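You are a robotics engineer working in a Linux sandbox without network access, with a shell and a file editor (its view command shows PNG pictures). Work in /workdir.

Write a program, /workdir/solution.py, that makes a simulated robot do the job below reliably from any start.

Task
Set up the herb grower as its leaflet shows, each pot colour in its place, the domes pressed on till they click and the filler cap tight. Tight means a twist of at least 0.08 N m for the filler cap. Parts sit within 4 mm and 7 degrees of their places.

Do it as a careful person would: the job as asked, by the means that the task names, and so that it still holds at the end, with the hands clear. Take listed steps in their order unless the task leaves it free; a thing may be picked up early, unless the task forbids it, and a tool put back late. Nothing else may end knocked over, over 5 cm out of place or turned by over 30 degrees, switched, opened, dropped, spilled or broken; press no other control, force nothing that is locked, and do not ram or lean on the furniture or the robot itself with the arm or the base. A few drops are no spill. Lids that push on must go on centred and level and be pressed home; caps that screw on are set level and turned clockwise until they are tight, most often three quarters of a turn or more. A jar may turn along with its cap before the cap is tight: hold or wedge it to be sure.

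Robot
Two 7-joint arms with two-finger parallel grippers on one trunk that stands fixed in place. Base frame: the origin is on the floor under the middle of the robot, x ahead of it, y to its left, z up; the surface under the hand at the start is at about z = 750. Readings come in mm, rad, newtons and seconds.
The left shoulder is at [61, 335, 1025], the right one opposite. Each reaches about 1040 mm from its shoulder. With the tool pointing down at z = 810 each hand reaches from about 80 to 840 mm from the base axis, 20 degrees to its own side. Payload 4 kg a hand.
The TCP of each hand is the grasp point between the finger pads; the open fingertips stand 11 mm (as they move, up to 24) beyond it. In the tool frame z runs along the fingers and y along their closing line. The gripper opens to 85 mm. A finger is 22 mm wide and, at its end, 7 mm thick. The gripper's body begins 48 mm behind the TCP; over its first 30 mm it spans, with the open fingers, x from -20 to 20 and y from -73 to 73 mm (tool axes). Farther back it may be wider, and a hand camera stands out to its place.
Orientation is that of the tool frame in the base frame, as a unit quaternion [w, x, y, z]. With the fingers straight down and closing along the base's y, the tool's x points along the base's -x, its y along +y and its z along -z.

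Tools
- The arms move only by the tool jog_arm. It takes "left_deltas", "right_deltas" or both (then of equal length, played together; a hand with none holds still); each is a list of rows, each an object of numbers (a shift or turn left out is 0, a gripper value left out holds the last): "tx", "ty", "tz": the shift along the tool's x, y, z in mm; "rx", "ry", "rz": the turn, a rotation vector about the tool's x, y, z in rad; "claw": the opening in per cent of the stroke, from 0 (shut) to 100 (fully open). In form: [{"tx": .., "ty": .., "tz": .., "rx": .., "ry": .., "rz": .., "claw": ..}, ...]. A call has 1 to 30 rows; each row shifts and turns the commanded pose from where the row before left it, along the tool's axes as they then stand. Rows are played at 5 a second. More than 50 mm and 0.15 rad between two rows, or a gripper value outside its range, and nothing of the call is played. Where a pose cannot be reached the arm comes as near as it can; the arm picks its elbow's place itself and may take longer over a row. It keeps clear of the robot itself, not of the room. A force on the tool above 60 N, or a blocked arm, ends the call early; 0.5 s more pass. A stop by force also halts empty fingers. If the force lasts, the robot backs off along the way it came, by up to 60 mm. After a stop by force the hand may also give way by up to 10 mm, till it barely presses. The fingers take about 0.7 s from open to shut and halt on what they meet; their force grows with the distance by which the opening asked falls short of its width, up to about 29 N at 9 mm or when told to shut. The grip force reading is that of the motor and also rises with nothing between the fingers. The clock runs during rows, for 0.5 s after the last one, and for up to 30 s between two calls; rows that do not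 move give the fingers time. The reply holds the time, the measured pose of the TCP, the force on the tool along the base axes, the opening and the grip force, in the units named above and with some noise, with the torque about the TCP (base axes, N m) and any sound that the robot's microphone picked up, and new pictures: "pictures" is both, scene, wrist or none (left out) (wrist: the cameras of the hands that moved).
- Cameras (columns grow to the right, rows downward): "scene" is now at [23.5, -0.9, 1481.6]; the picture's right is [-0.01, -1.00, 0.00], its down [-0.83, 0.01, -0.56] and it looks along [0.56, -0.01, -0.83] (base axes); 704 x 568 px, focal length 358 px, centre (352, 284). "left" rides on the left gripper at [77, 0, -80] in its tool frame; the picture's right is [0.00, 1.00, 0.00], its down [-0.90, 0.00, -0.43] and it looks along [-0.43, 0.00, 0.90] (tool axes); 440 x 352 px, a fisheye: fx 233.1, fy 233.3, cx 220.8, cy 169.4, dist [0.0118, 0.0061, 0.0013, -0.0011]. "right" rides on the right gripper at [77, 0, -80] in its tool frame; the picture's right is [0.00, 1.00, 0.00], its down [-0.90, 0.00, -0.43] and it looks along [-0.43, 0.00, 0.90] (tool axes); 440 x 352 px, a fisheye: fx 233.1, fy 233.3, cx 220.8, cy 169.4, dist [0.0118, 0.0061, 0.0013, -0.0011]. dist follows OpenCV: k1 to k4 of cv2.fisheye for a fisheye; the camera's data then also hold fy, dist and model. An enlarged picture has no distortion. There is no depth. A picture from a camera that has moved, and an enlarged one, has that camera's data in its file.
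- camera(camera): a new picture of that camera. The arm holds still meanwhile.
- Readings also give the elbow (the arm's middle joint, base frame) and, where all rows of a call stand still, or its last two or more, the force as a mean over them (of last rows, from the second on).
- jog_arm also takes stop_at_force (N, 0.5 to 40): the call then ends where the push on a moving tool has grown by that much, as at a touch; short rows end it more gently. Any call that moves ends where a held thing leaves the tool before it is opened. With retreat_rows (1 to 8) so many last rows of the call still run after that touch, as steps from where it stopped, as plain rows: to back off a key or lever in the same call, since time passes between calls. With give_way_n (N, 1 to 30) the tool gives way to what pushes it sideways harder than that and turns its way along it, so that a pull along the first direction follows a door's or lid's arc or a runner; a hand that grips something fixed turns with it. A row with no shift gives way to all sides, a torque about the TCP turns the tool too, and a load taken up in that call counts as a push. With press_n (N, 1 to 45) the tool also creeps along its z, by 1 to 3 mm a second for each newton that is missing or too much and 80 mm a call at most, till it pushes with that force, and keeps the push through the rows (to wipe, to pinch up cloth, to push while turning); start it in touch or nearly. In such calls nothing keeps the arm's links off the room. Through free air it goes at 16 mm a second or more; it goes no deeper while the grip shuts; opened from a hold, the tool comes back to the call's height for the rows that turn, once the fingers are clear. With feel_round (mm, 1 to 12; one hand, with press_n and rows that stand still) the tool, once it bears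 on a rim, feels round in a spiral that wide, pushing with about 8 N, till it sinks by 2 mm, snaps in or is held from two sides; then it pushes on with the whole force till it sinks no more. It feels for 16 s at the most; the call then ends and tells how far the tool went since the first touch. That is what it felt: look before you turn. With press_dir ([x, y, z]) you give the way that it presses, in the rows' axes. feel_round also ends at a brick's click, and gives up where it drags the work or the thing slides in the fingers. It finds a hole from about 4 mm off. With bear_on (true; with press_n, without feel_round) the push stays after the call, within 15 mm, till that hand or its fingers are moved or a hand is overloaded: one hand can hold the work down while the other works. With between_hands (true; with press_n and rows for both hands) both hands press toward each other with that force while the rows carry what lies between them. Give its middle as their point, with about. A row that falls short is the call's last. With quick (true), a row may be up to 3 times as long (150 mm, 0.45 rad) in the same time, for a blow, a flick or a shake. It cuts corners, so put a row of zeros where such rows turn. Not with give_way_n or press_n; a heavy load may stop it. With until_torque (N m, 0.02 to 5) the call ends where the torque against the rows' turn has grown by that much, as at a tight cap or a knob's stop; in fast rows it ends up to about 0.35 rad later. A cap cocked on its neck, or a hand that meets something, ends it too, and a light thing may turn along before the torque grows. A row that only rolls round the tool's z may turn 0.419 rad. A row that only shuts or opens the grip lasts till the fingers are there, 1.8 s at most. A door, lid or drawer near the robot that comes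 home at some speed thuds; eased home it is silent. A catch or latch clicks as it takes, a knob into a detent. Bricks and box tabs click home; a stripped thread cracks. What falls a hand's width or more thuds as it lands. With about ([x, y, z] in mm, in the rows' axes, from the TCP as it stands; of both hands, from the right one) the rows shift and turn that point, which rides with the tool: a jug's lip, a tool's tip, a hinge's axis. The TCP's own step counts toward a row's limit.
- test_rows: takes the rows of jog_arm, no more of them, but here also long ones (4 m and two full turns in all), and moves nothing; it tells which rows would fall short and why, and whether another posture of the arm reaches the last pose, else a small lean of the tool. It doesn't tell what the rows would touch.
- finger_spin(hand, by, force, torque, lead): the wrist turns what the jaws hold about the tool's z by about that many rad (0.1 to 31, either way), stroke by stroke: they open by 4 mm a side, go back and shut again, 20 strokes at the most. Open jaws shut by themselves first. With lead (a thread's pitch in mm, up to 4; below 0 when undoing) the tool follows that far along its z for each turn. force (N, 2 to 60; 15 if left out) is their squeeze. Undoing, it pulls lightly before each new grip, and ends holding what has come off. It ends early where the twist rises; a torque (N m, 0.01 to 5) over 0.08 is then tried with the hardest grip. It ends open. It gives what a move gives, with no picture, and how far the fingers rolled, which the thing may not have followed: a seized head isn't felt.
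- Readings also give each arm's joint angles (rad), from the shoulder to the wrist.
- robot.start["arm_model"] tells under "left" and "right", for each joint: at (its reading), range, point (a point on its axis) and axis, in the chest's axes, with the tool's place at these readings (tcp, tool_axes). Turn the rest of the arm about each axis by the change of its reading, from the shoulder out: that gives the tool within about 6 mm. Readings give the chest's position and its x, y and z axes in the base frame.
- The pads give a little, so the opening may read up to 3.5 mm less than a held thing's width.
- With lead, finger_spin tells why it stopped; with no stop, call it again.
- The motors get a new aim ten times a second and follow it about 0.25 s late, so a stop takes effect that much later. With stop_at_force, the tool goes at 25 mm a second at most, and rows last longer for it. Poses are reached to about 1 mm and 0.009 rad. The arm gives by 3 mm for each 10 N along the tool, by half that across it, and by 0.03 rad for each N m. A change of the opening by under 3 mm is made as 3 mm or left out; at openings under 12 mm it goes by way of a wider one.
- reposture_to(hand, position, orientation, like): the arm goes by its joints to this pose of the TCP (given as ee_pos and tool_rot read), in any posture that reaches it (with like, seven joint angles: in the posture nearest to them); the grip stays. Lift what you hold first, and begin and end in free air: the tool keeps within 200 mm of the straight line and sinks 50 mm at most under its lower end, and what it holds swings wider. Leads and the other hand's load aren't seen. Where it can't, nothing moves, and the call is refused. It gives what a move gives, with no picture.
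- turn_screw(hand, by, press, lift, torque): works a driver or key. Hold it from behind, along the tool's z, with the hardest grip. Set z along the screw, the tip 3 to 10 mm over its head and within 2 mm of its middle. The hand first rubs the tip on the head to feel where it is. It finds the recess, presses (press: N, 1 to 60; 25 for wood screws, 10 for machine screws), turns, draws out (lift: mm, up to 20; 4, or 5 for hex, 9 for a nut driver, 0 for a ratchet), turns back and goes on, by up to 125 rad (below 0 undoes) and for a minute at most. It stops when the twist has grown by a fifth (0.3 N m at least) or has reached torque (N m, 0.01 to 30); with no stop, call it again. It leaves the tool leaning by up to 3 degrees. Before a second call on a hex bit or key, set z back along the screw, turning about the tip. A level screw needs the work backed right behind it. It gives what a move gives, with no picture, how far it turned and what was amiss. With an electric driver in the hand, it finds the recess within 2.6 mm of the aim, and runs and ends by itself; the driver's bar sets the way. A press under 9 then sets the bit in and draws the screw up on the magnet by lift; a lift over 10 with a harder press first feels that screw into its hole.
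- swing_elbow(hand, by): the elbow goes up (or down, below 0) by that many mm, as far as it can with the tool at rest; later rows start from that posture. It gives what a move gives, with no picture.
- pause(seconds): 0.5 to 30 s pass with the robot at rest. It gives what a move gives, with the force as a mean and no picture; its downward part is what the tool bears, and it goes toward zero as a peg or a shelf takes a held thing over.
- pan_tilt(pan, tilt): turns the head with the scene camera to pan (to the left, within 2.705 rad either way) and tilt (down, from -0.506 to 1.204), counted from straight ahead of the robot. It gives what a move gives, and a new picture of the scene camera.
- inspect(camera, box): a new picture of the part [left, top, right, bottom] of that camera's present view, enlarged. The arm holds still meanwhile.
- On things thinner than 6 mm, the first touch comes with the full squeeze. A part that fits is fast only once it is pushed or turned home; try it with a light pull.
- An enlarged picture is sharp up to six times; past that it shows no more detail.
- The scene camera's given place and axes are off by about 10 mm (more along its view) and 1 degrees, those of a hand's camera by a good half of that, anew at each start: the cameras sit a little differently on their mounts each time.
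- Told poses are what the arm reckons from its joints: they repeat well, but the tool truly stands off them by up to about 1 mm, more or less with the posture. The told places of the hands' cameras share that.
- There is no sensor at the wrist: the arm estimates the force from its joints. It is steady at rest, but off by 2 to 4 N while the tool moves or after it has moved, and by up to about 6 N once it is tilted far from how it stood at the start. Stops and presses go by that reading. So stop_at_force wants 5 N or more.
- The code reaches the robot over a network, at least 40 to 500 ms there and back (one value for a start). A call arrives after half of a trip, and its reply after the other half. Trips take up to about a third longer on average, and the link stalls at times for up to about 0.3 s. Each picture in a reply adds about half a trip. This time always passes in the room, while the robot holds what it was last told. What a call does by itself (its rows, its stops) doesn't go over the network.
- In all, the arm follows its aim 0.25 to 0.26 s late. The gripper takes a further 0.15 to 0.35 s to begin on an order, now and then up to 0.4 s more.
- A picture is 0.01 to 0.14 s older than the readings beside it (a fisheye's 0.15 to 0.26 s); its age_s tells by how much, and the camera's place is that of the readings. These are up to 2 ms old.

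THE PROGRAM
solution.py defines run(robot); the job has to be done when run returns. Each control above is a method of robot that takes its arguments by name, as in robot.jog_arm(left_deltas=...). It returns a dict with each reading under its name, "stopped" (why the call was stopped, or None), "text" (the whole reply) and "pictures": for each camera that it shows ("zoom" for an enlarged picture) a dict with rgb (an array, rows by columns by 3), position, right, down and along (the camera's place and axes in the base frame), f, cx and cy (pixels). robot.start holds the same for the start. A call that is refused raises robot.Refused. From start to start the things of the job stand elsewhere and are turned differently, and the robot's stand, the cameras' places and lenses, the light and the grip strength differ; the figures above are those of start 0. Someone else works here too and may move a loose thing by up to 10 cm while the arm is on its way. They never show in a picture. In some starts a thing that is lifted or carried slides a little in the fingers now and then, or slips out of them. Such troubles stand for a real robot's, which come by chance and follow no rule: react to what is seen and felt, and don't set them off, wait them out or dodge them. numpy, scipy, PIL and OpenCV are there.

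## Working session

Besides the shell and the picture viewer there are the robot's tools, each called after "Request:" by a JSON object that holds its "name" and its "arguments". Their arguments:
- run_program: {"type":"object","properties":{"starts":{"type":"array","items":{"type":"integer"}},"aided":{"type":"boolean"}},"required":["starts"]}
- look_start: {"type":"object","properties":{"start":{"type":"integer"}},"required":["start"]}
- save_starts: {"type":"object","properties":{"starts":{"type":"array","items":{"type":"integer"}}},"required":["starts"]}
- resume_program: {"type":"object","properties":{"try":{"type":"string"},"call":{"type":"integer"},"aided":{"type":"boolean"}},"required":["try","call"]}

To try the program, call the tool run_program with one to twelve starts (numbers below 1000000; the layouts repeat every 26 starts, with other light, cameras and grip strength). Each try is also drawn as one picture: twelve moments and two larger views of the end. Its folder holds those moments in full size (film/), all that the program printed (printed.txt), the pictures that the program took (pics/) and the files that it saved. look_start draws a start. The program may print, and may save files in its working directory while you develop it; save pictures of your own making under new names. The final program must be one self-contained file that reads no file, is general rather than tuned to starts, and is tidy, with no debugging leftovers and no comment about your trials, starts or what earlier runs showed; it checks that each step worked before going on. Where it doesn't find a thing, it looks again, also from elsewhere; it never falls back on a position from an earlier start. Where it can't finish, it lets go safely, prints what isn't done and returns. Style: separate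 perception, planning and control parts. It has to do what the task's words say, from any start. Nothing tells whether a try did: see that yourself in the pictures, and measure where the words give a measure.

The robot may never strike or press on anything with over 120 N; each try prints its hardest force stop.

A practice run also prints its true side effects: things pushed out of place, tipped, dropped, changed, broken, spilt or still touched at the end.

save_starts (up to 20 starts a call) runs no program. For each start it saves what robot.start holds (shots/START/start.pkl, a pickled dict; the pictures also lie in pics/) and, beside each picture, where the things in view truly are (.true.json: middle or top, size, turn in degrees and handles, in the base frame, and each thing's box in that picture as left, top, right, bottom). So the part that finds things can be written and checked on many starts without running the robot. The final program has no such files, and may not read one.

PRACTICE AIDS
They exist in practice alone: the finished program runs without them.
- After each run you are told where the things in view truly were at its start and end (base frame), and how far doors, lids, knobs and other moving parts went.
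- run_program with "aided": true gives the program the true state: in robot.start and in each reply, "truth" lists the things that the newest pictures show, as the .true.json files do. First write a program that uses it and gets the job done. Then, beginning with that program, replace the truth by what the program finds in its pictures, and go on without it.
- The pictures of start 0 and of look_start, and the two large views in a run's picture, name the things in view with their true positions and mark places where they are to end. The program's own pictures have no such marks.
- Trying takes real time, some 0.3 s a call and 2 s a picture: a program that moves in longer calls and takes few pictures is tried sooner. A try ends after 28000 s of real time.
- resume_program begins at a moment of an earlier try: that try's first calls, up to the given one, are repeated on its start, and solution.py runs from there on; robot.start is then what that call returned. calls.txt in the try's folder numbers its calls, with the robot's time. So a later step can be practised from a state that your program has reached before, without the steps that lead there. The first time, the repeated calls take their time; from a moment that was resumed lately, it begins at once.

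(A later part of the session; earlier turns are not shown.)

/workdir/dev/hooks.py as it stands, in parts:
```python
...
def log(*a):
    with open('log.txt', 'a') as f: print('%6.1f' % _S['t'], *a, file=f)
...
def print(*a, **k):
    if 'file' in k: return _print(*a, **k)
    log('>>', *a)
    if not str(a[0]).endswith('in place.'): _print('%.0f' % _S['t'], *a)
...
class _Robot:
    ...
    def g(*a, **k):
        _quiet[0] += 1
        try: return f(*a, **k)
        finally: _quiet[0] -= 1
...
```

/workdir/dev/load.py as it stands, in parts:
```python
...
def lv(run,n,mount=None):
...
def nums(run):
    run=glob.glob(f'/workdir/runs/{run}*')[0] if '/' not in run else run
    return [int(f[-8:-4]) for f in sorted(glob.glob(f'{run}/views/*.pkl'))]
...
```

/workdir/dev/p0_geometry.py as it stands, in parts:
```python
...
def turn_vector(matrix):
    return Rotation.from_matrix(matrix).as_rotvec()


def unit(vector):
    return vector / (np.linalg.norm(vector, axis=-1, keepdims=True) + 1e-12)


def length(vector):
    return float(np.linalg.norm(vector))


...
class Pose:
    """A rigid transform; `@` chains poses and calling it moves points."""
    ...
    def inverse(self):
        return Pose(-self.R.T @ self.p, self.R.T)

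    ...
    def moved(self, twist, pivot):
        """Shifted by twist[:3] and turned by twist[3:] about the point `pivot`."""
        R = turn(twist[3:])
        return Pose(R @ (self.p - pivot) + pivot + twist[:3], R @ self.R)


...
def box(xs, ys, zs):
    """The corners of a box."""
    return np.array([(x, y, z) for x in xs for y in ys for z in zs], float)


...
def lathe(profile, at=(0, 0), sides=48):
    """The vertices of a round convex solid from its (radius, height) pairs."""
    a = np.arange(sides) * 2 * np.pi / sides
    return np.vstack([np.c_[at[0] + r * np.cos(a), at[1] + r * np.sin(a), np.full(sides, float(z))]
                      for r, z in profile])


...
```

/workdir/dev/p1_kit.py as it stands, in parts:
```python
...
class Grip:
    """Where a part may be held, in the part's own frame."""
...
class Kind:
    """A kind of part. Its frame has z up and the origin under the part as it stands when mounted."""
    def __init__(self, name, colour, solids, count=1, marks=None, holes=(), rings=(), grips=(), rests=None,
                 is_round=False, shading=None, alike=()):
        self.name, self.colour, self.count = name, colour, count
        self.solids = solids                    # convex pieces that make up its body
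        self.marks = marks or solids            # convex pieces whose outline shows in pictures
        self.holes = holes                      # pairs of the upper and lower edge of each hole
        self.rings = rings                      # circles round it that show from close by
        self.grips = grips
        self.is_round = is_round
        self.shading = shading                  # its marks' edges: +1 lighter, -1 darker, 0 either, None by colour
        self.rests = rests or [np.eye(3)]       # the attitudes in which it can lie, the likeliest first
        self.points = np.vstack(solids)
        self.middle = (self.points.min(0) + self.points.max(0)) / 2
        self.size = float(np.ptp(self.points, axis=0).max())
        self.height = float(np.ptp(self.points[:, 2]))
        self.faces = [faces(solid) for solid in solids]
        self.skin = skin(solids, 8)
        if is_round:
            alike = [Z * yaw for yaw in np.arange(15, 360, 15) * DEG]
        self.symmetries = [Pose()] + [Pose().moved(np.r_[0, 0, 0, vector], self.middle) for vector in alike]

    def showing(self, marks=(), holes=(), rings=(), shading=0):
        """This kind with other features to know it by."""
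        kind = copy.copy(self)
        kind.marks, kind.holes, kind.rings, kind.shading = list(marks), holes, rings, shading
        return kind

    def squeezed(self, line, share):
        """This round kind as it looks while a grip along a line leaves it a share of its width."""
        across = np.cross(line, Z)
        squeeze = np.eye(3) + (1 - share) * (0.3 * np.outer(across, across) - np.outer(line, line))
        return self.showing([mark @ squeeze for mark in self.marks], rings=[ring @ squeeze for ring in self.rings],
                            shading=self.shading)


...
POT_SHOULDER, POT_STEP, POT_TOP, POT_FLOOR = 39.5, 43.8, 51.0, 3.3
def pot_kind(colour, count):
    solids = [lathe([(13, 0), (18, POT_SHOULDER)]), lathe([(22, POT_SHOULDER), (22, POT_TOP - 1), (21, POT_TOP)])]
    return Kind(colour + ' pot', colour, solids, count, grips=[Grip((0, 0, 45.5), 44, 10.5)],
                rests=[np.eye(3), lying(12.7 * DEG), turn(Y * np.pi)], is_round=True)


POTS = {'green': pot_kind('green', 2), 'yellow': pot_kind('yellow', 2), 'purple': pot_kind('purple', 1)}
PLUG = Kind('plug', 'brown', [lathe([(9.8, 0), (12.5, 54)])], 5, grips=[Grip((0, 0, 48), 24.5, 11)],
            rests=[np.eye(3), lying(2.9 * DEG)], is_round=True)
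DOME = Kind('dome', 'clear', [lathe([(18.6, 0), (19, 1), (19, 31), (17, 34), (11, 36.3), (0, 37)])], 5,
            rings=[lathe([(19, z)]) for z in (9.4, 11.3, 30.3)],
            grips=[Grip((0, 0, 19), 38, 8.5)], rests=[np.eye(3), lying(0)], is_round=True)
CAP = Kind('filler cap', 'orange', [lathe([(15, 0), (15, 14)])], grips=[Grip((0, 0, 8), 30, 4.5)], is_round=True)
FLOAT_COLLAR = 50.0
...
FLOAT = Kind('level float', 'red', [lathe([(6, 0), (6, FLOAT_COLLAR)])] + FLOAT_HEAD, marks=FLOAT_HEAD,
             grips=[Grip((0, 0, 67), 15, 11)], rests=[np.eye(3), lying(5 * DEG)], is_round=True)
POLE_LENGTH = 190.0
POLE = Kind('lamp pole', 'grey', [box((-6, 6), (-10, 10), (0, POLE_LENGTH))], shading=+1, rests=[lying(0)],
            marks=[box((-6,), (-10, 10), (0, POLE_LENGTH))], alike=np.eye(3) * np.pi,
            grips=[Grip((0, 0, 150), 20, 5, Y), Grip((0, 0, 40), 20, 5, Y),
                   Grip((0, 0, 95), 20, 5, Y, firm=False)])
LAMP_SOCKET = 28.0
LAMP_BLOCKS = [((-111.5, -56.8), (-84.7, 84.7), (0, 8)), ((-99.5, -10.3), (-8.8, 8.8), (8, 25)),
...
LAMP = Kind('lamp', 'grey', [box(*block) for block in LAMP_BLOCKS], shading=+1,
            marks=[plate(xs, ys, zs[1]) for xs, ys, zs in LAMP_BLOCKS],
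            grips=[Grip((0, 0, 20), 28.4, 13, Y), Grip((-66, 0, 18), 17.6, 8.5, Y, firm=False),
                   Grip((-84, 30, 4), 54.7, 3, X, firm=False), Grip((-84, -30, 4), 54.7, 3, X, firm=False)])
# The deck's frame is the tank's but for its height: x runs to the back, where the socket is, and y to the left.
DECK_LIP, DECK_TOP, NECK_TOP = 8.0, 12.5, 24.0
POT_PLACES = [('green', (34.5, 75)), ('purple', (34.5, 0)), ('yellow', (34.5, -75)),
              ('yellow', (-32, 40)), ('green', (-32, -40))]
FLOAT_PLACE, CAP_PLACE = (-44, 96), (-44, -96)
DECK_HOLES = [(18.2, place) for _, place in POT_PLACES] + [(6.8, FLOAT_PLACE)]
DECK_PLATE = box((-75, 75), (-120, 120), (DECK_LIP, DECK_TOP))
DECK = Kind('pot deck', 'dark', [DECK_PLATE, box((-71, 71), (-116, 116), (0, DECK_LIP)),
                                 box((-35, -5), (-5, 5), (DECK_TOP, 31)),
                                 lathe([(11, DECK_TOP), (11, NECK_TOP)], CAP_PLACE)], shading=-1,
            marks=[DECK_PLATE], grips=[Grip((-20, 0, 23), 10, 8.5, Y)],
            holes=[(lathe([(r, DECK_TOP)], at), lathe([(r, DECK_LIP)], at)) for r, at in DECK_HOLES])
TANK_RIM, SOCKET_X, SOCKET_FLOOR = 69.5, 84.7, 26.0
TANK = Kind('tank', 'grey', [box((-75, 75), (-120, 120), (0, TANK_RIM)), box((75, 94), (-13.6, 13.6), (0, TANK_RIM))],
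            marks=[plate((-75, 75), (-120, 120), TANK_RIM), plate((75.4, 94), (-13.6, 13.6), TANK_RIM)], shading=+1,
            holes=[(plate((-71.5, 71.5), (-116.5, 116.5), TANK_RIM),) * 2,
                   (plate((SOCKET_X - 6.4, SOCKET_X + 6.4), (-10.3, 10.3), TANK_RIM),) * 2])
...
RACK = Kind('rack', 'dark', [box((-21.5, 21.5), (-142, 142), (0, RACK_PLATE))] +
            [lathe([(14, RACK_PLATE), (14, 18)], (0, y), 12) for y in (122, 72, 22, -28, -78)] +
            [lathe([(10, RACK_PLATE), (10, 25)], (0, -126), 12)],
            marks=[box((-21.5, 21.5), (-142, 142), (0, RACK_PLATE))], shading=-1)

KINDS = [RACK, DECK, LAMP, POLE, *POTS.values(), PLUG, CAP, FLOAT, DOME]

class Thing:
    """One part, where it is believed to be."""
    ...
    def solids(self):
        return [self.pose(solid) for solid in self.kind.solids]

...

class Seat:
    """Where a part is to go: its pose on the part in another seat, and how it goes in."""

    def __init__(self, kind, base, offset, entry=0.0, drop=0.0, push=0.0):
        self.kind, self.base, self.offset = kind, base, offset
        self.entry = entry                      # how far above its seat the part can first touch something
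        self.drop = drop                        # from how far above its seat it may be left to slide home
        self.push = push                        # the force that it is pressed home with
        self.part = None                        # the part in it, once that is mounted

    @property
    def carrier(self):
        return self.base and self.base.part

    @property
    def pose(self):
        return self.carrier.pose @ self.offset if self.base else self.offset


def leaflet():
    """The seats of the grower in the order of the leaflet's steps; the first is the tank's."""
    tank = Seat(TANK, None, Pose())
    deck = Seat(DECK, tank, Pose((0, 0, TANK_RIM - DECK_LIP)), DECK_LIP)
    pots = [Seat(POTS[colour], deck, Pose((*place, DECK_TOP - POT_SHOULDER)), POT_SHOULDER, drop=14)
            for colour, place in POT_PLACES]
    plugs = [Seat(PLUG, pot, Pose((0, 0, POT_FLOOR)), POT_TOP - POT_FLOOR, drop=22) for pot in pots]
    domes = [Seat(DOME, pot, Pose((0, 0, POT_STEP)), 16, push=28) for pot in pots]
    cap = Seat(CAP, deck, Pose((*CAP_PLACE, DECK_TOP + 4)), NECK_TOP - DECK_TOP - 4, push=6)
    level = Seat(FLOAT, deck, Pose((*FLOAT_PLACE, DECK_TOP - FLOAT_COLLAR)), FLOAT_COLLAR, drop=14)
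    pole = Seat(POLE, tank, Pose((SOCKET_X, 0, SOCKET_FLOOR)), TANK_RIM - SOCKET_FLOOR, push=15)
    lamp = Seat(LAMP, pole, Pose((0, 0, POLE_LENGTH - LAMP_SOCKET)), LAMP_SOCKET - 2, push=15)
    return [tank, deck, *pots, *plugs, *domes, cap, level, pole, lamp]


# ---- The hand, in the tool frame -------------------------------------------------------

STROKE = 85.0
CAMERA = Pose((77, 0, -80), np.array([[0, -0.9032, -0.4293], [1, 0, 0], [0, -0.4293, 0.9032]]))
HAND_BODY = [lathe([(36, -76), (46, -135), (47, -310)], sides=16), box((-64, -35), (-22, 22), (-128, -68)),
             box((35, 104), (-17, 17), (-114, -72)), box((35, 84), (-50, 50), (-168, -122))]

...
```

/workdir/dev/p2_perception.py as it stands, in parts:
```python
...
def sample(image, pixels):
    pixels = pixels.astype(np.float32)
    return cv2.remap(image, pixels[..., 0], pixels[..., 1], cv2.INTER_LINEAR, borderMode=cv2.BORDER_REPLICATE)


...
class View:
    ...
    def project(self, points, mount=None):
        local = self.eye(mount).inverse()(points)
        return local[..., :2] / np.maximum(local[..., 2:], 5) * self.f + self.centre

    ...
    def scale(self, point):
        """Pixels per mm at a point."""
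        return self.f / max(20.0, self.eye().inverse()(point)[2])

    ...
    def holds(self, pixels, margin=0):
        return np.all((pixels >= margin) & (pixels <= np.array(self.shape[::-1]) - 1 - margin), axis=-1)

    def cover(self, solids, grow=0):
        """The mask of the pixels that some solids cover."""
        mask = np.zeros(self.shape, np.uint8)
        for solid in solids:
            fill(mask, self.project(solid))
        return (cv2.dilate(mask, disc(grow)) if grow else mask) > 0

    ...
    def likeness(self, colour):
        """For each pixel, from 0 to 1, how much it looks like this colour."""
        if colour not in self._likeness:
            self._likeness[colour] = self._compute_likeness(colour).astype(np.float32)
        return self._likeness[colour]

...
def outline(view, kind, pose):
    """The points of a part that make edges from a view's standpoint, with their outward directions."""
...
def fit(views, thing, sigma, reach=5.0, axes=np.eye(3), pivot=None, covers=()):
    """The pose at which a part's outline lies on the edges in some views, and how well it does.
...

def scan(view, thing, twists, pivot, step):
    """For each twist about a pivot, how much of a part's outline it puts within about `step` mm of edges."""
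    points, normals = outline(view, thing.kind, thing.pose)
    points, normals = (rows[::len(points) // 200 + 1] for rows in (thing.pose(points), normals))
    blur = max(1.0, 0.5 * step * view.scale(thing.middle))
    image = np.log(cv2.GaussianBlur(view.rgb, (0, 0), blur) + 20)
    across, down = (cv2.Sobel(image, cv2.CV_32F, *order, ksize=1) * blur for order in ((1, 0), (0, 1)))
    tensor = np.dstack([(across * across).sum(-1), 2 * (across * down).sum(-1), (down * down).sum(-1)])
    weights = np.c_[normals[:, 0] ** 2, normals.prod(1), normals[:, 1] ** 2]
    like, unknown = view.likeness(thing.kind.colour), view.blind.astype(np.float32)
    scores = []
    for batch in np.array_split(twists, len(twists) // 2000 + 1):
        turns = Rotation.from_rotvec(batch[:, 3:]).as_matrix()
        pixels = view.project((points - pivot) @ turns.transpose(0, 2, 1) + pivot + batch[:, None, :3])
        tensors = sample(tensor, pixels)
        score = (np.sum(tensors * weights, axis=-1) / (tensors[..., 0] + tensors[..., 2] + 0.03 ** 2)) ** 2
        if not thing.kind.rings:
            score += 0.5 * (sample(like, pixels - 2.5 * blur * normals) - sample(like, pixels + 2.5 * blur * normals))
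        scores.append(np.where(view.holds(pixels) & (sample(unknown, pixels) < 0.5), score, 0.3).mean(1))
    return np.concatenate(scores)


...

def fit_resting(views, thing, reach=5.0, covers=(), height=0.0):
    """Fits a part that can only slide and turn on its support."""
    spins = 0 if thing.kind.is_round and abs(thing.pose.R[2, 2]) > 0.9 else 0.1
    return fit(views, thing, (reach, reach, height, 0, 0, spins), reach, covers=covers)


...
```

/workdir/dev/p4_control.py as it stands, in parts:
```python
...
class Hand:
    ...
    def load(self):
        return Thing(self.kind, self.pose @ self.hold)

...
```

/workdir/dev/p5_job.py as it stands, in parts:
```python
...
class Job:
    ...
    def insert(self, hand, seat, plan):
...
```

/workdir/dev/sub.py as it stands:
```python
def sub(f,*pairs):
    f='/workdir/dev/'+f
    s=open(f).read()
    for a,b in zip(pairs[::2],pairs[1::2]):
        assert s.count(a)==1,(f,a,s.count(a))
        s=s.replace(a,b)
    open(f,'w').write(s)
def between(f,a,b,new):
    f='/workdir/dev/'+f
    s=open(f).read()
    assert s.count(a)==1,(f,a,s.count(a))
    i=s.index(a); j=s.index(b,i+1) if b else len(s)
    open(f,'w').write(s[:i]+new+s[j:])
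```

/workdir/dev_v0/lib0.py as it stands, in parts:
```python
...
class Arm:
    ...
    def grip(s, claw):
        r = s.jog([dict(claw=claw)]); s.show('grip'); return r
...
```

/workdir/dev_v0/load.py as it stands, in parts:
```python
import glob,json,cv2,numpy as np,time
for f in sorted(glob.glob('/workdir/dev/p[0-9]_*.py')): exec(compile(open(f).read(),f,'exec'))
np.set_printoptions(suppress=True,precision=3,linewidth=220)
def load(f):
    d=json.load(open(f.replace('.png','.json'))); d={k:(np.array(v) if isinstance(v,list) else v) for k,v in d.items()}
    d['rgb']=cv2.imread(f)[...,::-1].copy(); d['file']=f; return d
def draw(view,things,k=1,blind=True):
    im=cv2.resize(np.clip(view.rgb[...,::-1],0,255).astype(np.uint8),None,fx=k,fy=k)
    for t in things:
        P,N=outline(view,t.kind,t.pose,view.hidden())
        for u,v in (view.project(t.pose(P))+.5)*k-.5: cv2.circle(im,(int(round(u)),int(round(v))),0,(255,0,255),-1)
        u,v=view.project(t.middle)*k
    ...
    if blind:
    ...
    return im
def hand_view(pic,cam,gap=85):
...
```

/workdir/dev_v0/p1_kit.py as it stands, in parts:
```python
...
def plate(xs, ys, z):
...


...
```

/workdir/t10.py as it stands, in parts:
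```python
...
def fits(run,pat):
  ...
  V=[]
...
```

```bash
cd /workdir; cp -r dev dev_v1; python3 - <<'EOF'
import sys; sys.path.insert(0,'dev')
from sub import *
sub('p1_kit.py',
"lathe([(22, POT_SHOULDER), (22, POT_TOP - 1), (21, POT_TOP)])]","lathe([(22.3, POT_SHOULDER), (22.3, 50.4), (21.7, POT_TOP)])]",
"Grip((0, 0, 45.5), 44, 10.5)","Grip((0, 0, 45.5), 44.6, 10.5)",
"LAMP_SOCKET = 28.0","LAMP_SOCKET = 30.0",
"DECK_LIP, DECK_TOP, NECK_TOP = 8.0, 12.5, 24.0","DECK_LIP, DECK_TOP, NECK_TOP = 8.0, 12.5, 25.5",
"FLOAT_PLACE, CAP_PLACE = (-44, 96), (-44, -96)","FLOAT_PLACE, CAP_PLACE = (-44, 96), (-44, -95.5)",
"TANK_RIM, SOCKET_X, SOCKET_FLOOR = 69.5, 84.7, 26.0","TANK_RIM, SOCKET_X, SOCKET_FLOOR = 69.5, 84.7, 29.7",
"[(18.2, place) for","[(18.3, place) for",
"""        self.symmetries = [Pose()] +""","""        self.close = self                       # the features to know it by in the hand and in its seat
        self.symmetries = [Pose()] +""",
"""KINDS = [RACK,""","""DECK.close = DECK.showing([box((-75.2, 75.2), (-120.2, 120.2), (DECK_LIP, DECK_TOP))], shading=-1)
FLOAT.close = FLOAT.showing(FLOAT.solids)
POLE.close = POLE.showing(POLE.solids + [plate((-6, 6), (-10, 10), POLE_LENGTH)])
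LAMP.close = LAMP.showing(LAMP.marks)

KINDS = [RACK,""")
between('p1_kit.py','class Seat:','# ---- The hand, in the tool frame','''class Seat:
    """Where a part is to go: its pose on the part in another seat, and how it goes in."""

    def __init__(self, kind, base, offset, mouth=None, entry=0.0, drop=0.0, push=0.0, thread=0.0):
        self.kind, self.base, self.offset = kind, base, offset
        self.mouth = mouth                      # the features of the carrier to aim by
        self.entry = entry                      # how far above its seat the part can first touch something
        self.drop = drop                        # from how far above its seat it may be left to slide home
        self.push = push                        # the force that it is pressed home with
        self.thread = thread                    # how much of the way it has to be screwed
        self.part = None                        # the part in it, once that is mounted

    @property
    def carrier(self):
        return self.base and self.base.part

    @property
    def pose(self):
        return self.carrier.pose @ self.offset if self.base else self.offset


def leaflet():
    """The seats of the grower in the order of the leaflet's steps; the first is the tank's."""
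    *pot_holes, float_hole = (DECK.showing(holes=[hole]) for hole in DECK.holes)
    bore = lathe([(8.4, NECK_TOP)], CAP_PLACE)
    neck = DECK.showing([lathe([(10.9, NECK_TOP)], CAP_PLACE)], [(bore, bore)])
    socket = TANK.showing(TANK.marks[1:], TANK.holes[1:])

    tank = Seat(TANK, None, Pose())
    deck = Seat(DECK, tank, Pose((0, 0, TANK_RIM - DECK_LIP)), TANK, DECK_LIP)
    pots = [Seat(POTS[colour], deck, Pose((*place, DECK_TOP - POT_SHOULDER)), hole, POT_SHOULDER, drop=14)
            for (colour, place), hole in zip(POT_PLACES, pot_holes)]
    rims = [pot.kind.showing(pot.kind.marks[1:], shading=None) for pot in pots]
    plugs = [Seat(PLUG, pot, Pose((0, 0, POT_FLOOR)), rim, POT_TOP - POT_FLOOR, drop=22) for pot, rim in zip(pots, rims)]
    domes = [Seat(DOME, pot, Pose((0, 0, POT_STEP)), rim, 16, push=28) for pot, rim in zip(pots, rims)]
    cap = Seat(CAP, deck, Pose((*CAP_PLACE, NECK_TOP - 11)), neck, 11, push=10, thread=5.5)
    level = Seat(FLOAT, deck, Pose((*FLOAT_PLACE, DECK_TOP - FLOAT_COLLAR)), float_hole, FLOAT_COLLAR, drop=14)
    pole = Seat(POLE, tank, Pose((SOCKET_X, 0, SOCKET_FLOOR)), socket, TANK_RIM - SOCKET_FLOOR, push=12)
    lamp = Seat(LAMP, pole, Pose((0, 0, POLE_LENGTH - LAMP_SOCKET)), None, LAMP_SOCKET - 2, push=10)
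    return [tank, deck, *pots, *plugs, *domes, cap, level, pole, lamp]


''')
between('p2_perception.py','def scan(','def fit_resting','''def scan(view, thing, twists, pivot, step, covers=()):
    """For each twist about a pivot, how much of a part's outline it puts within about `step` mm of edges."""
    points, normals = outline(view, thing.kind, thing.pose)
    points, normals = (rows[::len(points) // 200 + 1] for rows in (thing.pose(points), normals))
    blur = max(1.0, 0.5 * step * view.scale(thing.middle))
    image = np.log(cv2.GaussianBlur(view.rgb, (0, 0), blur) + 20)
    across, down = (cv2.Sobel(image, cv2.CV_32F, *order, ksize=1) * blur for order in ((1, 0), (0, 1)))
    tensor = np.dstack([(across * across).sum(-1), 2 * (across * down).sum(-1), (down * down).sum(-1)])
    weights = np.c_[normals[:, 0] ** 2, normals.prod(1), normals[:, 1] ** 2]
    like = view.likeness(thing.kind.colour)
    unknown = (view.blind | view.cover([solid for cover in covers for solid in cover.solids()], 3)).astype(np.float32)
    scores = []
    for batch in np.array_split(twists, len(twists) // 2000 + 1):
        turns = Rotation.from_rotvec(batch[:, 3:]).as_matrix()
        pixels = view.project((points - pivot) @ turns.transpose(0, 2, 1) + pivot + batch[:, None, :3])
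        tensors = sample(tensor, pixels)
        score = (np.sum(tensors * weights, axis=-1) / (tensors[..., 0] + tensors[..., 2] + 0.03 ** 2)) ** 2
        if thing.kind.shading != 0 and not thing.kind.rings:
            score += 0.5 * (sample(like, pixels - 2.5 * blur * normals) - sample(like, pixels + 2.5 * blur * normals))
        scores.append(np.where(view.holds(pixels) & (sample(unknown, pixels) < 0.5), score, 0.3).mean(1))
    return np.concatenate(scores)


def seek(view, thing, reach, step, yaws=(0.0,), covers=()):
    """Like `fit`, for a part that may have slid this far on its support and turned by one of some yaws."""
    shifts = np.arange(-reach, reach + step / 2, step)
    places = box(shifts, shifts, yaws)
    twists = np.c_[places[:, :2], np.zeros((len(places), 3)), places[:, 2]]
    scores = scan(view, thing, twists, thing.middle, step, covers) - 0.03 * np.linalg.norm(places[:, :2], axis=1) / reach
    near = Thing(thing.kind, thing.pose.moved(twists[scores.argmax()], thing.middle))
    return fit([view], near, (2 * step, 2 * step, 0, 0, 0, 0.03 * (len(yaws) > 1)), 2 * step, covers=covers)


def fit_held(view, load, grip, axes, gap, slid=False):
    """The pose of a part between the fingers, and how well it fits.

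    The axes are those at the time of the grasp: level across the fingers, along their closing line, and up.
    A part can be off along the first; one that has slid also along the last and about the second.
    """
    pivot, kind = load.pose(grip.point), load.kind.close
    if kind.is_round:
        kind = kind.squeezed(load.pose.R.T @ axes[:, 1], min(1, (gap + 0.8) / grip.width))
    thing = Thing(kind, load.pose)
    lever = np.linalg.norm(kind.points - grip.point, axis=1).max()
    for step, counts in ((1.2, (7, 8, 10)), (0.5, (4, 4, 4))) if slid else ((0.5, (8, 0, 0)),):
        steps = box(*(np.arange(-count, count + 1) * step for count in counts))
        twists = np.c_[steps[:, :2] @ axes[:, [0, 2]].T, np.outer(steps[:, 2] / lever, axes[:, 1])]
        scores = scan(view, thing, twists, pivot, step) - 0.006 * np.linalg.norm(steps, axis=1)
        thing.pose = thing.pose.moved(twists[scores.argmax()], pivot)
    sigma = (1, 0.3, 1, 0.005, 0.02, 0.005) if slid else (1, 0.3, 0.08, 0.003, 0.003, 0.005)
    return fit([view], thing, sigma, 1.0, axes, pivot)


''')
EOF
cat > t12.py <<'EOF'
from t10 import *
# in-hand fits and mouth fits on saved hover views
for run in sys.argv[1:]:
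    for n in nums(run):
        v=lv(run,n)
        if v.load is None: continue
        k=v.load.kind; grip=min(k.grips,key=lambda g:length(v.load.pose(g.point)-v.tool.p))
        if k is POLE and length(v.load.pose(grip.point)-v.tool.p)>30: print('?')
        y=v.tool.R[:,1]; up=unit(Z-y*y[2]); axes=np.c_[np.cross(y,up),y,up]
        gap=2*abs((v.tool.inverse()(v.fingers[0]))[:,1]).min()
        out=[]
        for slid in (False,True):
            p,q=fit_held(v,v.load,grip,axes,gap,slid)
            out.append('q %.2f %s %.1f'%(q,(axes.T@(p(grip.point)-v.load.pose(grip.point))).round(1),np.degrees(turn_vector(p.R@v.load.pose.R.T)@y)))
            if not slid: load=Thing(k,p)
        S=leaflet()
        for s,t in zip(S,v.built): s.part=t
        s=S[len(v.built)]
        if s.mouth:
            p,q=seek(v,Thing(s.mouth,s.carrier.pose),4,0.5,covers=[load]+[t for t in v.built[1:] if t is not s.carrier and t.kind is not DECK and t.kind is not PLUG])
            out.append('mouth %.2f %s'%(q,(p.p-s.carrier.pose.p)[:2].round(1)))
        print(run[:3],n,k.name,*out,sep=' | ')
EOF
python3 t12.py 011_start2 014_start2 011_start0
```

```text
011 | 59 | pot deck | q 0.96 [-0.3 -0.1  0. ] -0.0 | q 0.96 [-0.3 -0.1  0.1] -0.0 | mouth 1.00 [-0.   0.2]
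011 | 79 | green pot | q 0.63 [-1.3 -0.6 -0. ] -0.1 | q 0.99 [ 0.3 -0.6 -1.7] 1.0 | mouth 0.98 [-0.4  1. ]
011 | 99 | purple pot | q 0.70 [-0.2 -0.6 -0. ] -0.1 | q 0.94 [ 1.2 -0.5 -1.5] 0.9 | mouth 0.94 [-0.5  0.5]
011 | 120 | yellow pot | q 0.74 [-0.4 -0.2 -0. ] 0.0 | q 0.98 [ 1.7 -0.1 -0.8] 1.6 | mouth 0.96 [ 0.1 -0.3]
011 | 142 | yellow pot | q 0.69 [-0.5 -0.3 -0. ] -0.0 | q 0.97 [ 1.3 -0.2 -1.2] 1.2 | mouth 0.97 [-0.   0.6]
011 | 162 | green pot | q 0.65 [-0.2 -0.2  0. ] 0.0 | q 0.89 [ 0.4 -0.1 -2.4] -2.2 | mouth 0.82 [ 0.9 -1.1]
011 | 183 | plug | q 0.88 [ 0.4 -0.2 -0. ] -0.1 | q 0.79 [ 2.  -0.1 -1.8] 0.6 | mouth 0.97 [ 0.3 -1.9]
011 | 202 | plug | q 0.81 [ 0.8  0.2 -0. ] -0.0 | q 0.94 [0.2 0.1 0.5] -1.3 | mouth 0.98 [-0.8 -1.2]
011 | 221 | plug | q 0.80 [ 0.2 -0.2 -0. ] -0.0 | q 0.77 [ 3.2 -0.1 -2.9] 1.0 | mouth 0.98 [-0.8 -0.4]
011 | 243 | plug | q 0.95 [-0.3  0.  -0. ] 0.1 | q 0.67 [-0.8  0.3 -4.1] -0.0 | mouth 1.00 [ 0.4 -1. ]
011 | 262 | plug | q 0.70 [ 0.  -0.5 -0. ] -0.0 | q 0.94 [ 1.5 -0.3 -1.5] -0.3 | mouth 0.90 [-0.8  0.4]
011 | 282 | dome | q 0.99 [ 0.5 -0.1  0. ] 0.1 | q 0.99 [ 1.3 -0.1 -1.5] 0.9 | mouth 0.98 [-0.2 -1.5]
011 | 302 | dome | q 1.00 [ 0.7  0.1 -0. ] 0.2 | q 0.99 [ 1.6  0.1 -1.8] 0.8 | mouth 0.95 [-1.7 -1.2]
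011 | 328 | dome | q 0.99 [ 0.3 -0.2 -0.1] -0.0 | q 0.99 [ 0.6 -0.1 -0.5] 0.1 | mouth 0.99 [-1.5 -1.1]
011 | 350 | dome | q 1.00 [ 0.3 -0.   0.1] 0.1 | q 0.99 [ 0.2 -0.   0.2] 0.1 | mouth 0.96 [-1.  -2.4]
011 | 371 | dome | q 0.98 [ 0.7 -0.2 -0.1] 0.1 | q 0.98 [ 0.8 -0.2 -0.3] 0.2 | mouth 0.96 [-2.3  0.1]
011 | 407 | filler cap | q 0.98 [ 0.  -0.1 -0. ] 0.0 | q 0.98 [ 0.  -0.1  0. ] 0.0 | mouth 0.88 [0.3 0.5]
011 | 428 | level float | q 0.76 [0.5 0.1 0. ] -0.0 | q 0.80 [-1.2  0.   1.9] -1.2 | mouth 0.21 [ 0.1 -0.6]
011 | 437 | level float | q 0.72 [-0.5 -0.  -0. ] -0.0 | q 0.91 [-0.5  0.   0.1] -1.3 | mouth 0.19 [ 3.7 -3.9]
011 | 444 | level float | q 0.66 [ 0.1 -0.2  0. ] -0.0 | q 0.79 [-0.1 -0.1  0.4] -1.5 | mouth 0.19 [-2.   1.1]
014 | 431 | level float | q 0.89 [ 0.4 -0.2  0. ] -0.0 | q 0.92 [ 0.2 -0.1  0.2] -0.3 | mouth 1.00 [-2.2 -1.2]
014 | 432 | level float | q 0.70 [ 0.1 -0.1  0. ] -0.0 | q 0.70 [ 0.  -0.   0.1] -0.2 | mouth 0.55 [-2.1 -1.3]
014 | 438 | level float | q 0.87 [-0.3  0.3  0. ] -0.1 | q 0.82 [-1.  -0.   0.6] -0.7 | mouth 1.00 [-2.  -0.9]
014 | 472 | lamp pole | q 0.99 [1.6 0.2 0. ] 0.0 | q 0.99 [2.8 0.2 0.1] 0.5 | mouth 0.84 [ 0.4 -0.5]
014 | 473 | lamp pole | q 0.93 [2.5 0.1 0. ] -0.0 | q 0.91 [ 1.3  0.1 -0.6] -0.1 | mouth 0.85 [-0.1 -0.8]
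014 | 477 | lamp pole | q 1.00 [ 0.9 -0.1 -0. ] 0.0 | q 1.00 [ 0.8 -0.  -0.6] -0.2 | mouth 0.87 [ 0.2 -0.6]
014 | 501 | lamp | q 0.90 [-1.5 -0.1 -0. ] -0.1 | q 0.90 [-1.5 -0.2  0.1] -0.2
014 | 502 | lamp | q 0.96 [ 0.3 -0.2 -0.1] -0.1 | q 0.97 [ 0.5 -0.1 -0.4] 0.0
014 | 505 | lamp | q 0.64 [-0.5 -0.3 -0. ] -0.0 | q 1.00 [-2.1 -0.1 -3.1] 2.4
011 | 59 | pot deck | q 0.92 [-0.9  0.2  0. ] -0.0 | q 0.92 [-0.9  0.1  0. ] -0.1 | mouth 0.86 [ 0.  -0.3]
011 | 78 | green pot | q 0.58 [-0.6  0.4 -0. ] -0.0 | q 0.96 [ 0.8  0.5 -1.4] 1.2 | mouth 0.98 [-1.  -0.7]
011 | 97 | purple pot | q 0.67 [-1.   0.2 -0. ] 0.0 | q 0.79 [ 1.5  0.1 -4.1] 1.5 | mouth 1.00 [-0.6 -0.5]
011 | 116 | yellow pot | q 0.79 [-0.8  0.6 -0. ] -0.0 | q 0.72 [-1.  -0.1 -9.6] 1.3 | mouth 0.77 [-0.5 -2.1]
011 | 135 | yellow pot | q 0.73 [-1.2  0.6 -0. ] -0.0 | q 0.79 [ 2.5  0.4 -6.2] 1.2 | mouth 0.99 [-0.5 -0.3]
011 | 154 | green pot | q 0.69 [-1.2  0.5 -0. ] 0.0 | q 0.99 [-1.4  0.5 -1.5] 2.0 | mouth 0.77 [-0.3 -1.8]
011 | 175 | plug | q 0.91 [ 1.2 -0.5  0. ] -0.0 | q 0.93 [ 1.6 -0.1 -1.7] -0.3 | mouth 1.00 [0.9 0.1]
011 | 195 | plug | q 0.96 [ 0.6 -0.1  0. ] -0.0 | q 0.60 [ 0.8 -0.2 -7.4] -4.2 | mouth 0.91 [0.7 0.3]
011 | 214 | plug | q 0.99 [ 1.7 -0.1  0. ] -0.1 | q 0.56 [ 2.5 -0.2 -7.5] -3.7 | mouth 0.96 [0.3 0.5]
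011 | 243 | plug | q 0.97 [0.6 0.2 0. ] -0.0 | q 0.98 [-0.5  0.1  0.3] -1.4 | mouth 0.98 [ 1.4 -0.6]
011 | 262 | plug | q 0.92 [ 2.1 -0.3  0. ] 0.0 | q 0.54 [ 4.2  0.2 -4.6] -4.3 | mouth 0.83 [-0.7  1.9]
011 | 281 | dome | q 0.82 [-0.4  0.2 -0.1] -0.2 | q 0.72 [ 5.1 -0.1 -4.9] 8.1 | mouth 0.86 [0.  1.2]
011 | 304 | dome | q 0.99 [ 0.5 -0.2  0. ] 0.2 | q 0.57 [-1.4 -0.3 -9.9] -27.7 | mouth 0.90 [1.2 0.8]
011 | 326 | dome | q 0.97 [0.5 0.  0. ] 0.0 | q 0.95 [ 1.1 -0.  -0.8] 0.1 | mouth 0.96 [0.2 2.3]
011 | 349 | dome | q 0.99 [-0.7  0.  -0. ] -0.0 | q 0.99 [-0.6  0.1 -0.2] -0.0 | mouth 0.99 [0.2 1.3]
011 | 378 | dome | q 1.00 [ 0.2 -0.2  0. ] 0.0 | q 1.00 [ 0.1 -0.2  0.1] -0.0 | mouth 0.89 [-0.4  1.7]
011 | 414 | filler cap | q 0.80 [ 0.2 -0.1  0. ] -0.0 | q 0.88 [ 0.2 -0.1 -0. ] -0.9 | mouth 1.00 [-0.8  1.4]
011 | 423 | filler cap | q 0.82 [ 0.2  0.1 -0. ] 0.0 | q 0.78 [ 0.2  0.2 -0. ] -1.9 | mouth 0.33 [-4.3 -2.4]
011 | 432 | filler cap | q 0.49 [ 0.9 -0.1  0. ] -0.0 | q 0.54 [ 2.5 -0.3 -3.4] -17.4 | mouth 0.34 [-3.4 -2.2]
011 | 454 | level float | q 1.00 [-0.3 -0.2  0. ] 0.0 | q 0.88 [ 0.4 -0.1 -7.2] -0.1 | mouth 0.20 [ 0.9 -3.1]
011 | 463 | level float | q 0.71 [-0.8  0.1 -0. ] -0.0 | q 0.85 [1.9 0.1 0.7] 2.5 | mouth 0.24 [ 0.1 -1.1]
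011 | 470 | level float | q 0.47 [1.2 0.2 0. ] -0.0 | q 0.73 [-3.6 -0.1 -3. ] -10.2 | mouth 0.45 [ 1.7 -1. ]
```

```bash
cd /workdir; cat > t13.py <<'EOF'
from t10 import *
D=[]
for run in ('011_start2','011_start0','011_start3','010_start0','010_start2'):
    for n in nums(run):
        v=lv(run,n)
        if v.load is None or not v.load.kind.name.endswith(sys.argv[1]): continue
        k=v.load.kind; grip=k.grips[0]
        y=v.tool.R[:,1]; up=unit(Z-y*y[2]); axes=np.c_[np.cross(y,up),y,up]
        gap=2*abs((v.tool.inverse()(v.fingers[0]))[:,1]).min()
        D.append((v,grip,axes,gap))
print([round(d[3],1) for d in D])
def mk(b,lin,clip,low):
    def sq(self,line,share):
        across=np.cross(line,Z); r=self.grips[0].width/2
        def f(P):
            w=np.where(P[:,2]>30,1,low)[:,None] if 'pot' in self.name else 1
            P=P+w*(1-share)*(b*np.outer(P@across,across)-lin*np.outer(P@line,line))
            if clip: a=P@line; P=P+np.outer(np.clip(a,-r*share,r*share)-a,line)
            return P
        return self.showing([f(m) for m in self.marks],rings=[f(m) for m in self.rings],shading=self.shading)
    return sq
for par in [(.3,1,0,1),(.15,1,0,1),(0,1,0,1),(0,0,1,1),(.15,0,1,1),(.15,.5,1,1),(.15,.5,1,0),(.3,.5,1,0),(.15,1,0,0),(.3,1,0,0)]:
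    Kind.squeezed=mk(*par); Q=[]
    for v,grip,axes,gap in D:
        p,q=fit_held(v,v.load,grip,axes,gap)
        Q.append(q)
    print(par,'%.2f'%np.median(Q),np.sort(Q).round(2)[:12])
EOF
python3 t13.py pot; python3 t13.py dome
```

```text
[np.float64(40.3), np.float64(39.7), np.float64(40.0), np.float64(40.0), np.float64(40.0), np.float64(40.4), np.float64(40.0), np.float64(40.4), np.float64(40.0), np.float64(40.4), np.float64(40.0), np.float64(40.0), np.float64(39.5), np.float64(40.0), np.float64(40.0), np.float64(39.5), np.float64(39.5), np.float64(40.4), np.float64(40.0), np.float64(40.4), np.float64(40.0), np.float64(40.4), np.float64(40.3), np.float64(39.7), np.float64(40.0), np.float64(40.0), np.float64(40.0)]
(0.3, 1, 0, 1) 0.67 [0.46 0.52 0.58 0.58 0.59 0.59 0.62 0.63 0.64 0.64 0.65 0.65]
(0.15, 1, 0, 1) 0.74 [0.54 0.55 0.59 0.6  0.64 0.66 0.67 0.67 0.68 0.7  0.72 0.72]
(0, 1, 0, 1) 0.81 [0.68 0.68 0.69 0.7  0.7  0.7  0.73 0.76 0.77 0.77 0.79 0.79]
(0, 0, 1, 1) 0.45 [0.29 0.3  0.31 0.34 0.35 0.36 0.39 0.42 0.43 0.44 0.44 0.44]
(0.15, 0, 1, 1) 0.42 [0.24 0.24 0.29 0.31 0.33 0.34 0.36 0.38 0.38 0.38 0.41 0.41]
(0.15, 0.5, 1, 1) 0.57 [0.34 0.35 0.41 0.43 0.44 0.45 0.46 0.48 0.48 0.5  0.5  0.52]
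(0.15, 0.5, 1, 0) 0.57 [0.4  0.41 0.42 0.43 0.47 0.48 0.48 0.49 0.5  0.5  0.5  0.55]
(0.3, 0.5, 1, 0) 0.49 [0.27 0.43 0.43 0.44 0.45 0.46 0.46 0.47 0.48 0.48 0.48 0.48]
(0.15, 1, 0, 0) 0.64 [0.47 0.5  0.52 0.54 0.54 0.55 0.56 0.57 0.57 0.6  0.61 0.62]
(0.3, 1, 0, 0) 0.62 [0.4  0.44 0.51 0.51 0.54 0.55 0.57 0.58 0.59 0.59 0.59 0.6 ]
[np.float64(34.9), np.float64(34.6), np.float64(34.9), np.float64(34.9), np.float64(35.2), np.float64(34.8), np.float64(35.2), np.float64(34.8), np.float64(34.8), np.float64(34.8), np.float64(34.4), np.float64(37.2), np.float64(35.2), np.float64(37.6), np.float64(37.6), np.float64(34.9), np.float64(37.8), np.float64(34.6), np.float64(37.1), np.float64(37.1)]
(0.3, 1, 0, 1) 0.98 [0.56 0.66 0.69 0.76 0.82 0.85 0.93 0.97 0.97 0.98 0.98 0.99]
(0.15, 1, 0, 1) 0.98 [0.56 0.66 0.66 0.76 0.8  0.85 0.94 0.96 0.97 0.97 0.98 0.98]
(0, 1, 0, 1) 0.95 [0.56 0.66 0.66 0.77 0.79 0.85 0.88 0.9  0.91 0.94 0.95 0.97]
(0, 0, 1, 1) 0.78 [0.57 0.66 0.66 0.7  0.71 0.73 0.75 0.75 0.76 0.77 0.78 0.78]
(0.15, 0, 1, 1) 0.78 [0.57 0.66 0.68 0.71 0.73 0.74 0.75 0.76 0.76 0.77 0.78 0.79]
(0.15, 0.5, 1, 1) 0.89 [0.57 0.66 0.66 0.76 0.76 0.84 0.85 0.87 0.88 0.89 0.9  0.9 ]
(0.15, 0.5, 1, 0) 0.89 [0.57 0.66 0.66 0.76 0.76 0.84 0.85 0.87 0.88 0.89 0.9  0.9 ]
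(0.3, 0.5, 1, 0) 0.86 [0.57 0.66 0.68 0.76 0.77 0.81 0.83 0.84 0.85 0.86 0.86 0.88]
(0.15, 1, 0, 0) 0.98 [0.56 0.66 0.66 0.76 0.8  0.85 0.94 0.96 0.97 0.97 0.98 0.98]
(0.3, 1, 0, 0) 0.98 [0.56 0.66 0.69 0.76 0.82 0.85 0.93 0.97 0.97 0.98 0.98 0.99]
```

```bash
cd /workdir; cat > t14.py <<'EOF'
import sys; sys.argv=['x','pot']
src=open('t13.py').read(); exec(src[:src.index('for par in')].replace("print([round(d[3],1) for d in D])",""))
D=D[::2]
for r,ch,top,b,add in [(22.3,.6,51,0,.8),(22.3,1,51,0,.8),(22.3,1,51,.15,.8),(22.3,1.3,51,.1,.8),(22.3,1,51,0,0),(22.3,1,51,.1,1.6),(22.35,1,50.5,.1,.8),(22.3,1,51,-.15,.8)]:
    Kind.squeezed=mk(b,1,0,1); Q=[]
    for v,grip,axes,gap in D:
        k=v.load.kind; k.marks=[k.solids[0],lathe([(r,39.5),(r,top-ch),(r-ch,top)])]
        p,q=fit_held(v,v.load,grip,axes,gap-.8+add)
        Q.append(q)
    print(r,ch,top,b,add,'%.2f'%np.median(Q),np.sort(Q).round(2)[:8])
EOF
python3 t14.py
```

```text
22.3 0.6 51 0 0.8 0.78 [0.68 0.68 0.69 0.7  0.73 0.76 0.77 0.79]
22.3 1 51 0 0.8 0.85 [0.58 0.67 0.68 0.75 0.78 0.8  0.81 0.88]
22.3 1 51 0.15 0.8 0.78 [0.58 0.63 0.66 0.66 0.67 0.73 0.77 0.79]
22.3 1.3 51 0.1 0.8 0.80 [0.67 0.68 0.68 0.71 0.73 0.78 0.8  0.81]
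22.3 1 51 0 0 0.81 [0.52 0.68 0.68 0.74 0.74 0.78 0.78 0.83]
22.3 1 51 0.1 1.6 0.68 [0.57 0.61 0.63 0.64 0.66 0.67 0.68 0.68]
22.35 1 50.5 0.1 0.8 0.77 [0.61 0.66 0.68 0.68 0.72 0.73 0.75 0.79]
22.3 1 51 -0.15 0.8 0.75 [0.6  0.65 0.66 0.68 0.72 0.75 0.75 0.76]
```

```bash
cd /workdir; cat > t14.py <<'EOF'
import sys,warnings; sys.argv=['x','pot']; warnings.simplefilter('ignore')
src=open('t13.py').read(); exec(src[:src.index('for par in')].replace("print([round(d[3],1) for d in D])",""))
D=D[::2]
V=[]
for run in ('011_start0','011_start2'):
    for n in fits(run,r'\w+ pot ')[::2]:
        v=lv(run,n)
        if v.load is not None and 'pot' in v.load.kind.name: continue
        P=[t for t in v.built if t.kind.name.endswith(' pot')]
        V.append((v,min(P,key=lambda t:length((v.project(t.pose((0,0,45)))-np.array(v.shape[::-1])/2))) if v.load is not None else P[-1]))
for prof,b in [([(22,39.5),(22,50),(21,51)],.3),([(21.5,39.5),(22.3,40.3),(22.3,50),(21.3,51)],.15),([(21.3,39.5),(22.3,40.5),(22.3,50),(21.3,51)],.2),([(21.6,39.5),(22.35,44),(22.35,50),(21.3,51)],.15),([(21.6,39.5),(22.35,44),(22.35,50),(21.3,51)],.3),([(22,39.5),(22.35,44),(22.35,49.5),(21,51)],.15),([(21,39.5),(22.35,41),(22.35,49.7),(21,51)],.25)]:
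    Kind.squeezed=mk(b,1,0,1); Q=[]
    for v,grip,axes,gap in D:
        k=v.load.kind; k.marks=[k.solids[0],lathe(prof)]
        p,q=fit_held(v,v.load,grip,axes,gap+(.6 if prof[1][0]==22 else 0))
        Q.append(q)
    S=[]
    for v,t in V:
        cov=[c for c in v.built if c is not t and c.kind not in (TANK,DECK)]+([v.load] if v.load else [])
        S.append(fit([v],Thing(t.kind.showing([lathe(prof)],shading=None),t.pose),(2,2,0,0,0,0),3,covers=cov)[1])
    print(prof,b,'%.2f'%np.median(Q),np.sort(Q).round(2)[:5],'seated %.2f'%np.median(S))
EOF
python3 t14.py
```

```text
[(22, 39.5), (22, 50), (21, 51)] 0.3 0.79 [0.63 0.63 0.66 0.71 0.77] seated 0.57
[(21.5, 39.5), (22.3, 40.3), (22.3, 50), (21.3, 51)] 0.15 0.83 [0.55 0.59 0.66 0.66 0.69] seated 0.92
[(21.3, 39.5), (22.3, 40.5), (22.3, 50), (21.3, 51)] 0.2 0.82 [0.57 0.62 0.65 0.71 0.77] seated 0.90
[(21.6, 39.5), (22.35, 44), (22.35, 50), (21.3, 51)] 0.15 0.87 [0.6  0.62 0.68 0.69 0.77] seated 0.76
[(21.6, 39.5), (22.35, 44), (22.35, 50), (21.3, 51)] 0.3 0.85 [0.6  0.63 0.64 0.66 0.66] seated 0.76
[(22, 39.5), (22.35, 44), (22.35, 49.5), (21, 51)] 0.15 0.81 [0.64 0.64 0.65 0.69 0.7 ] seated 0.77
[(21, 39.5), (22.35, 41), (22.35, 49.7), (21, 51)] 0.25 0.74 [0.59 0.61 0.62 0.67 0.68] seated 0.85
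```

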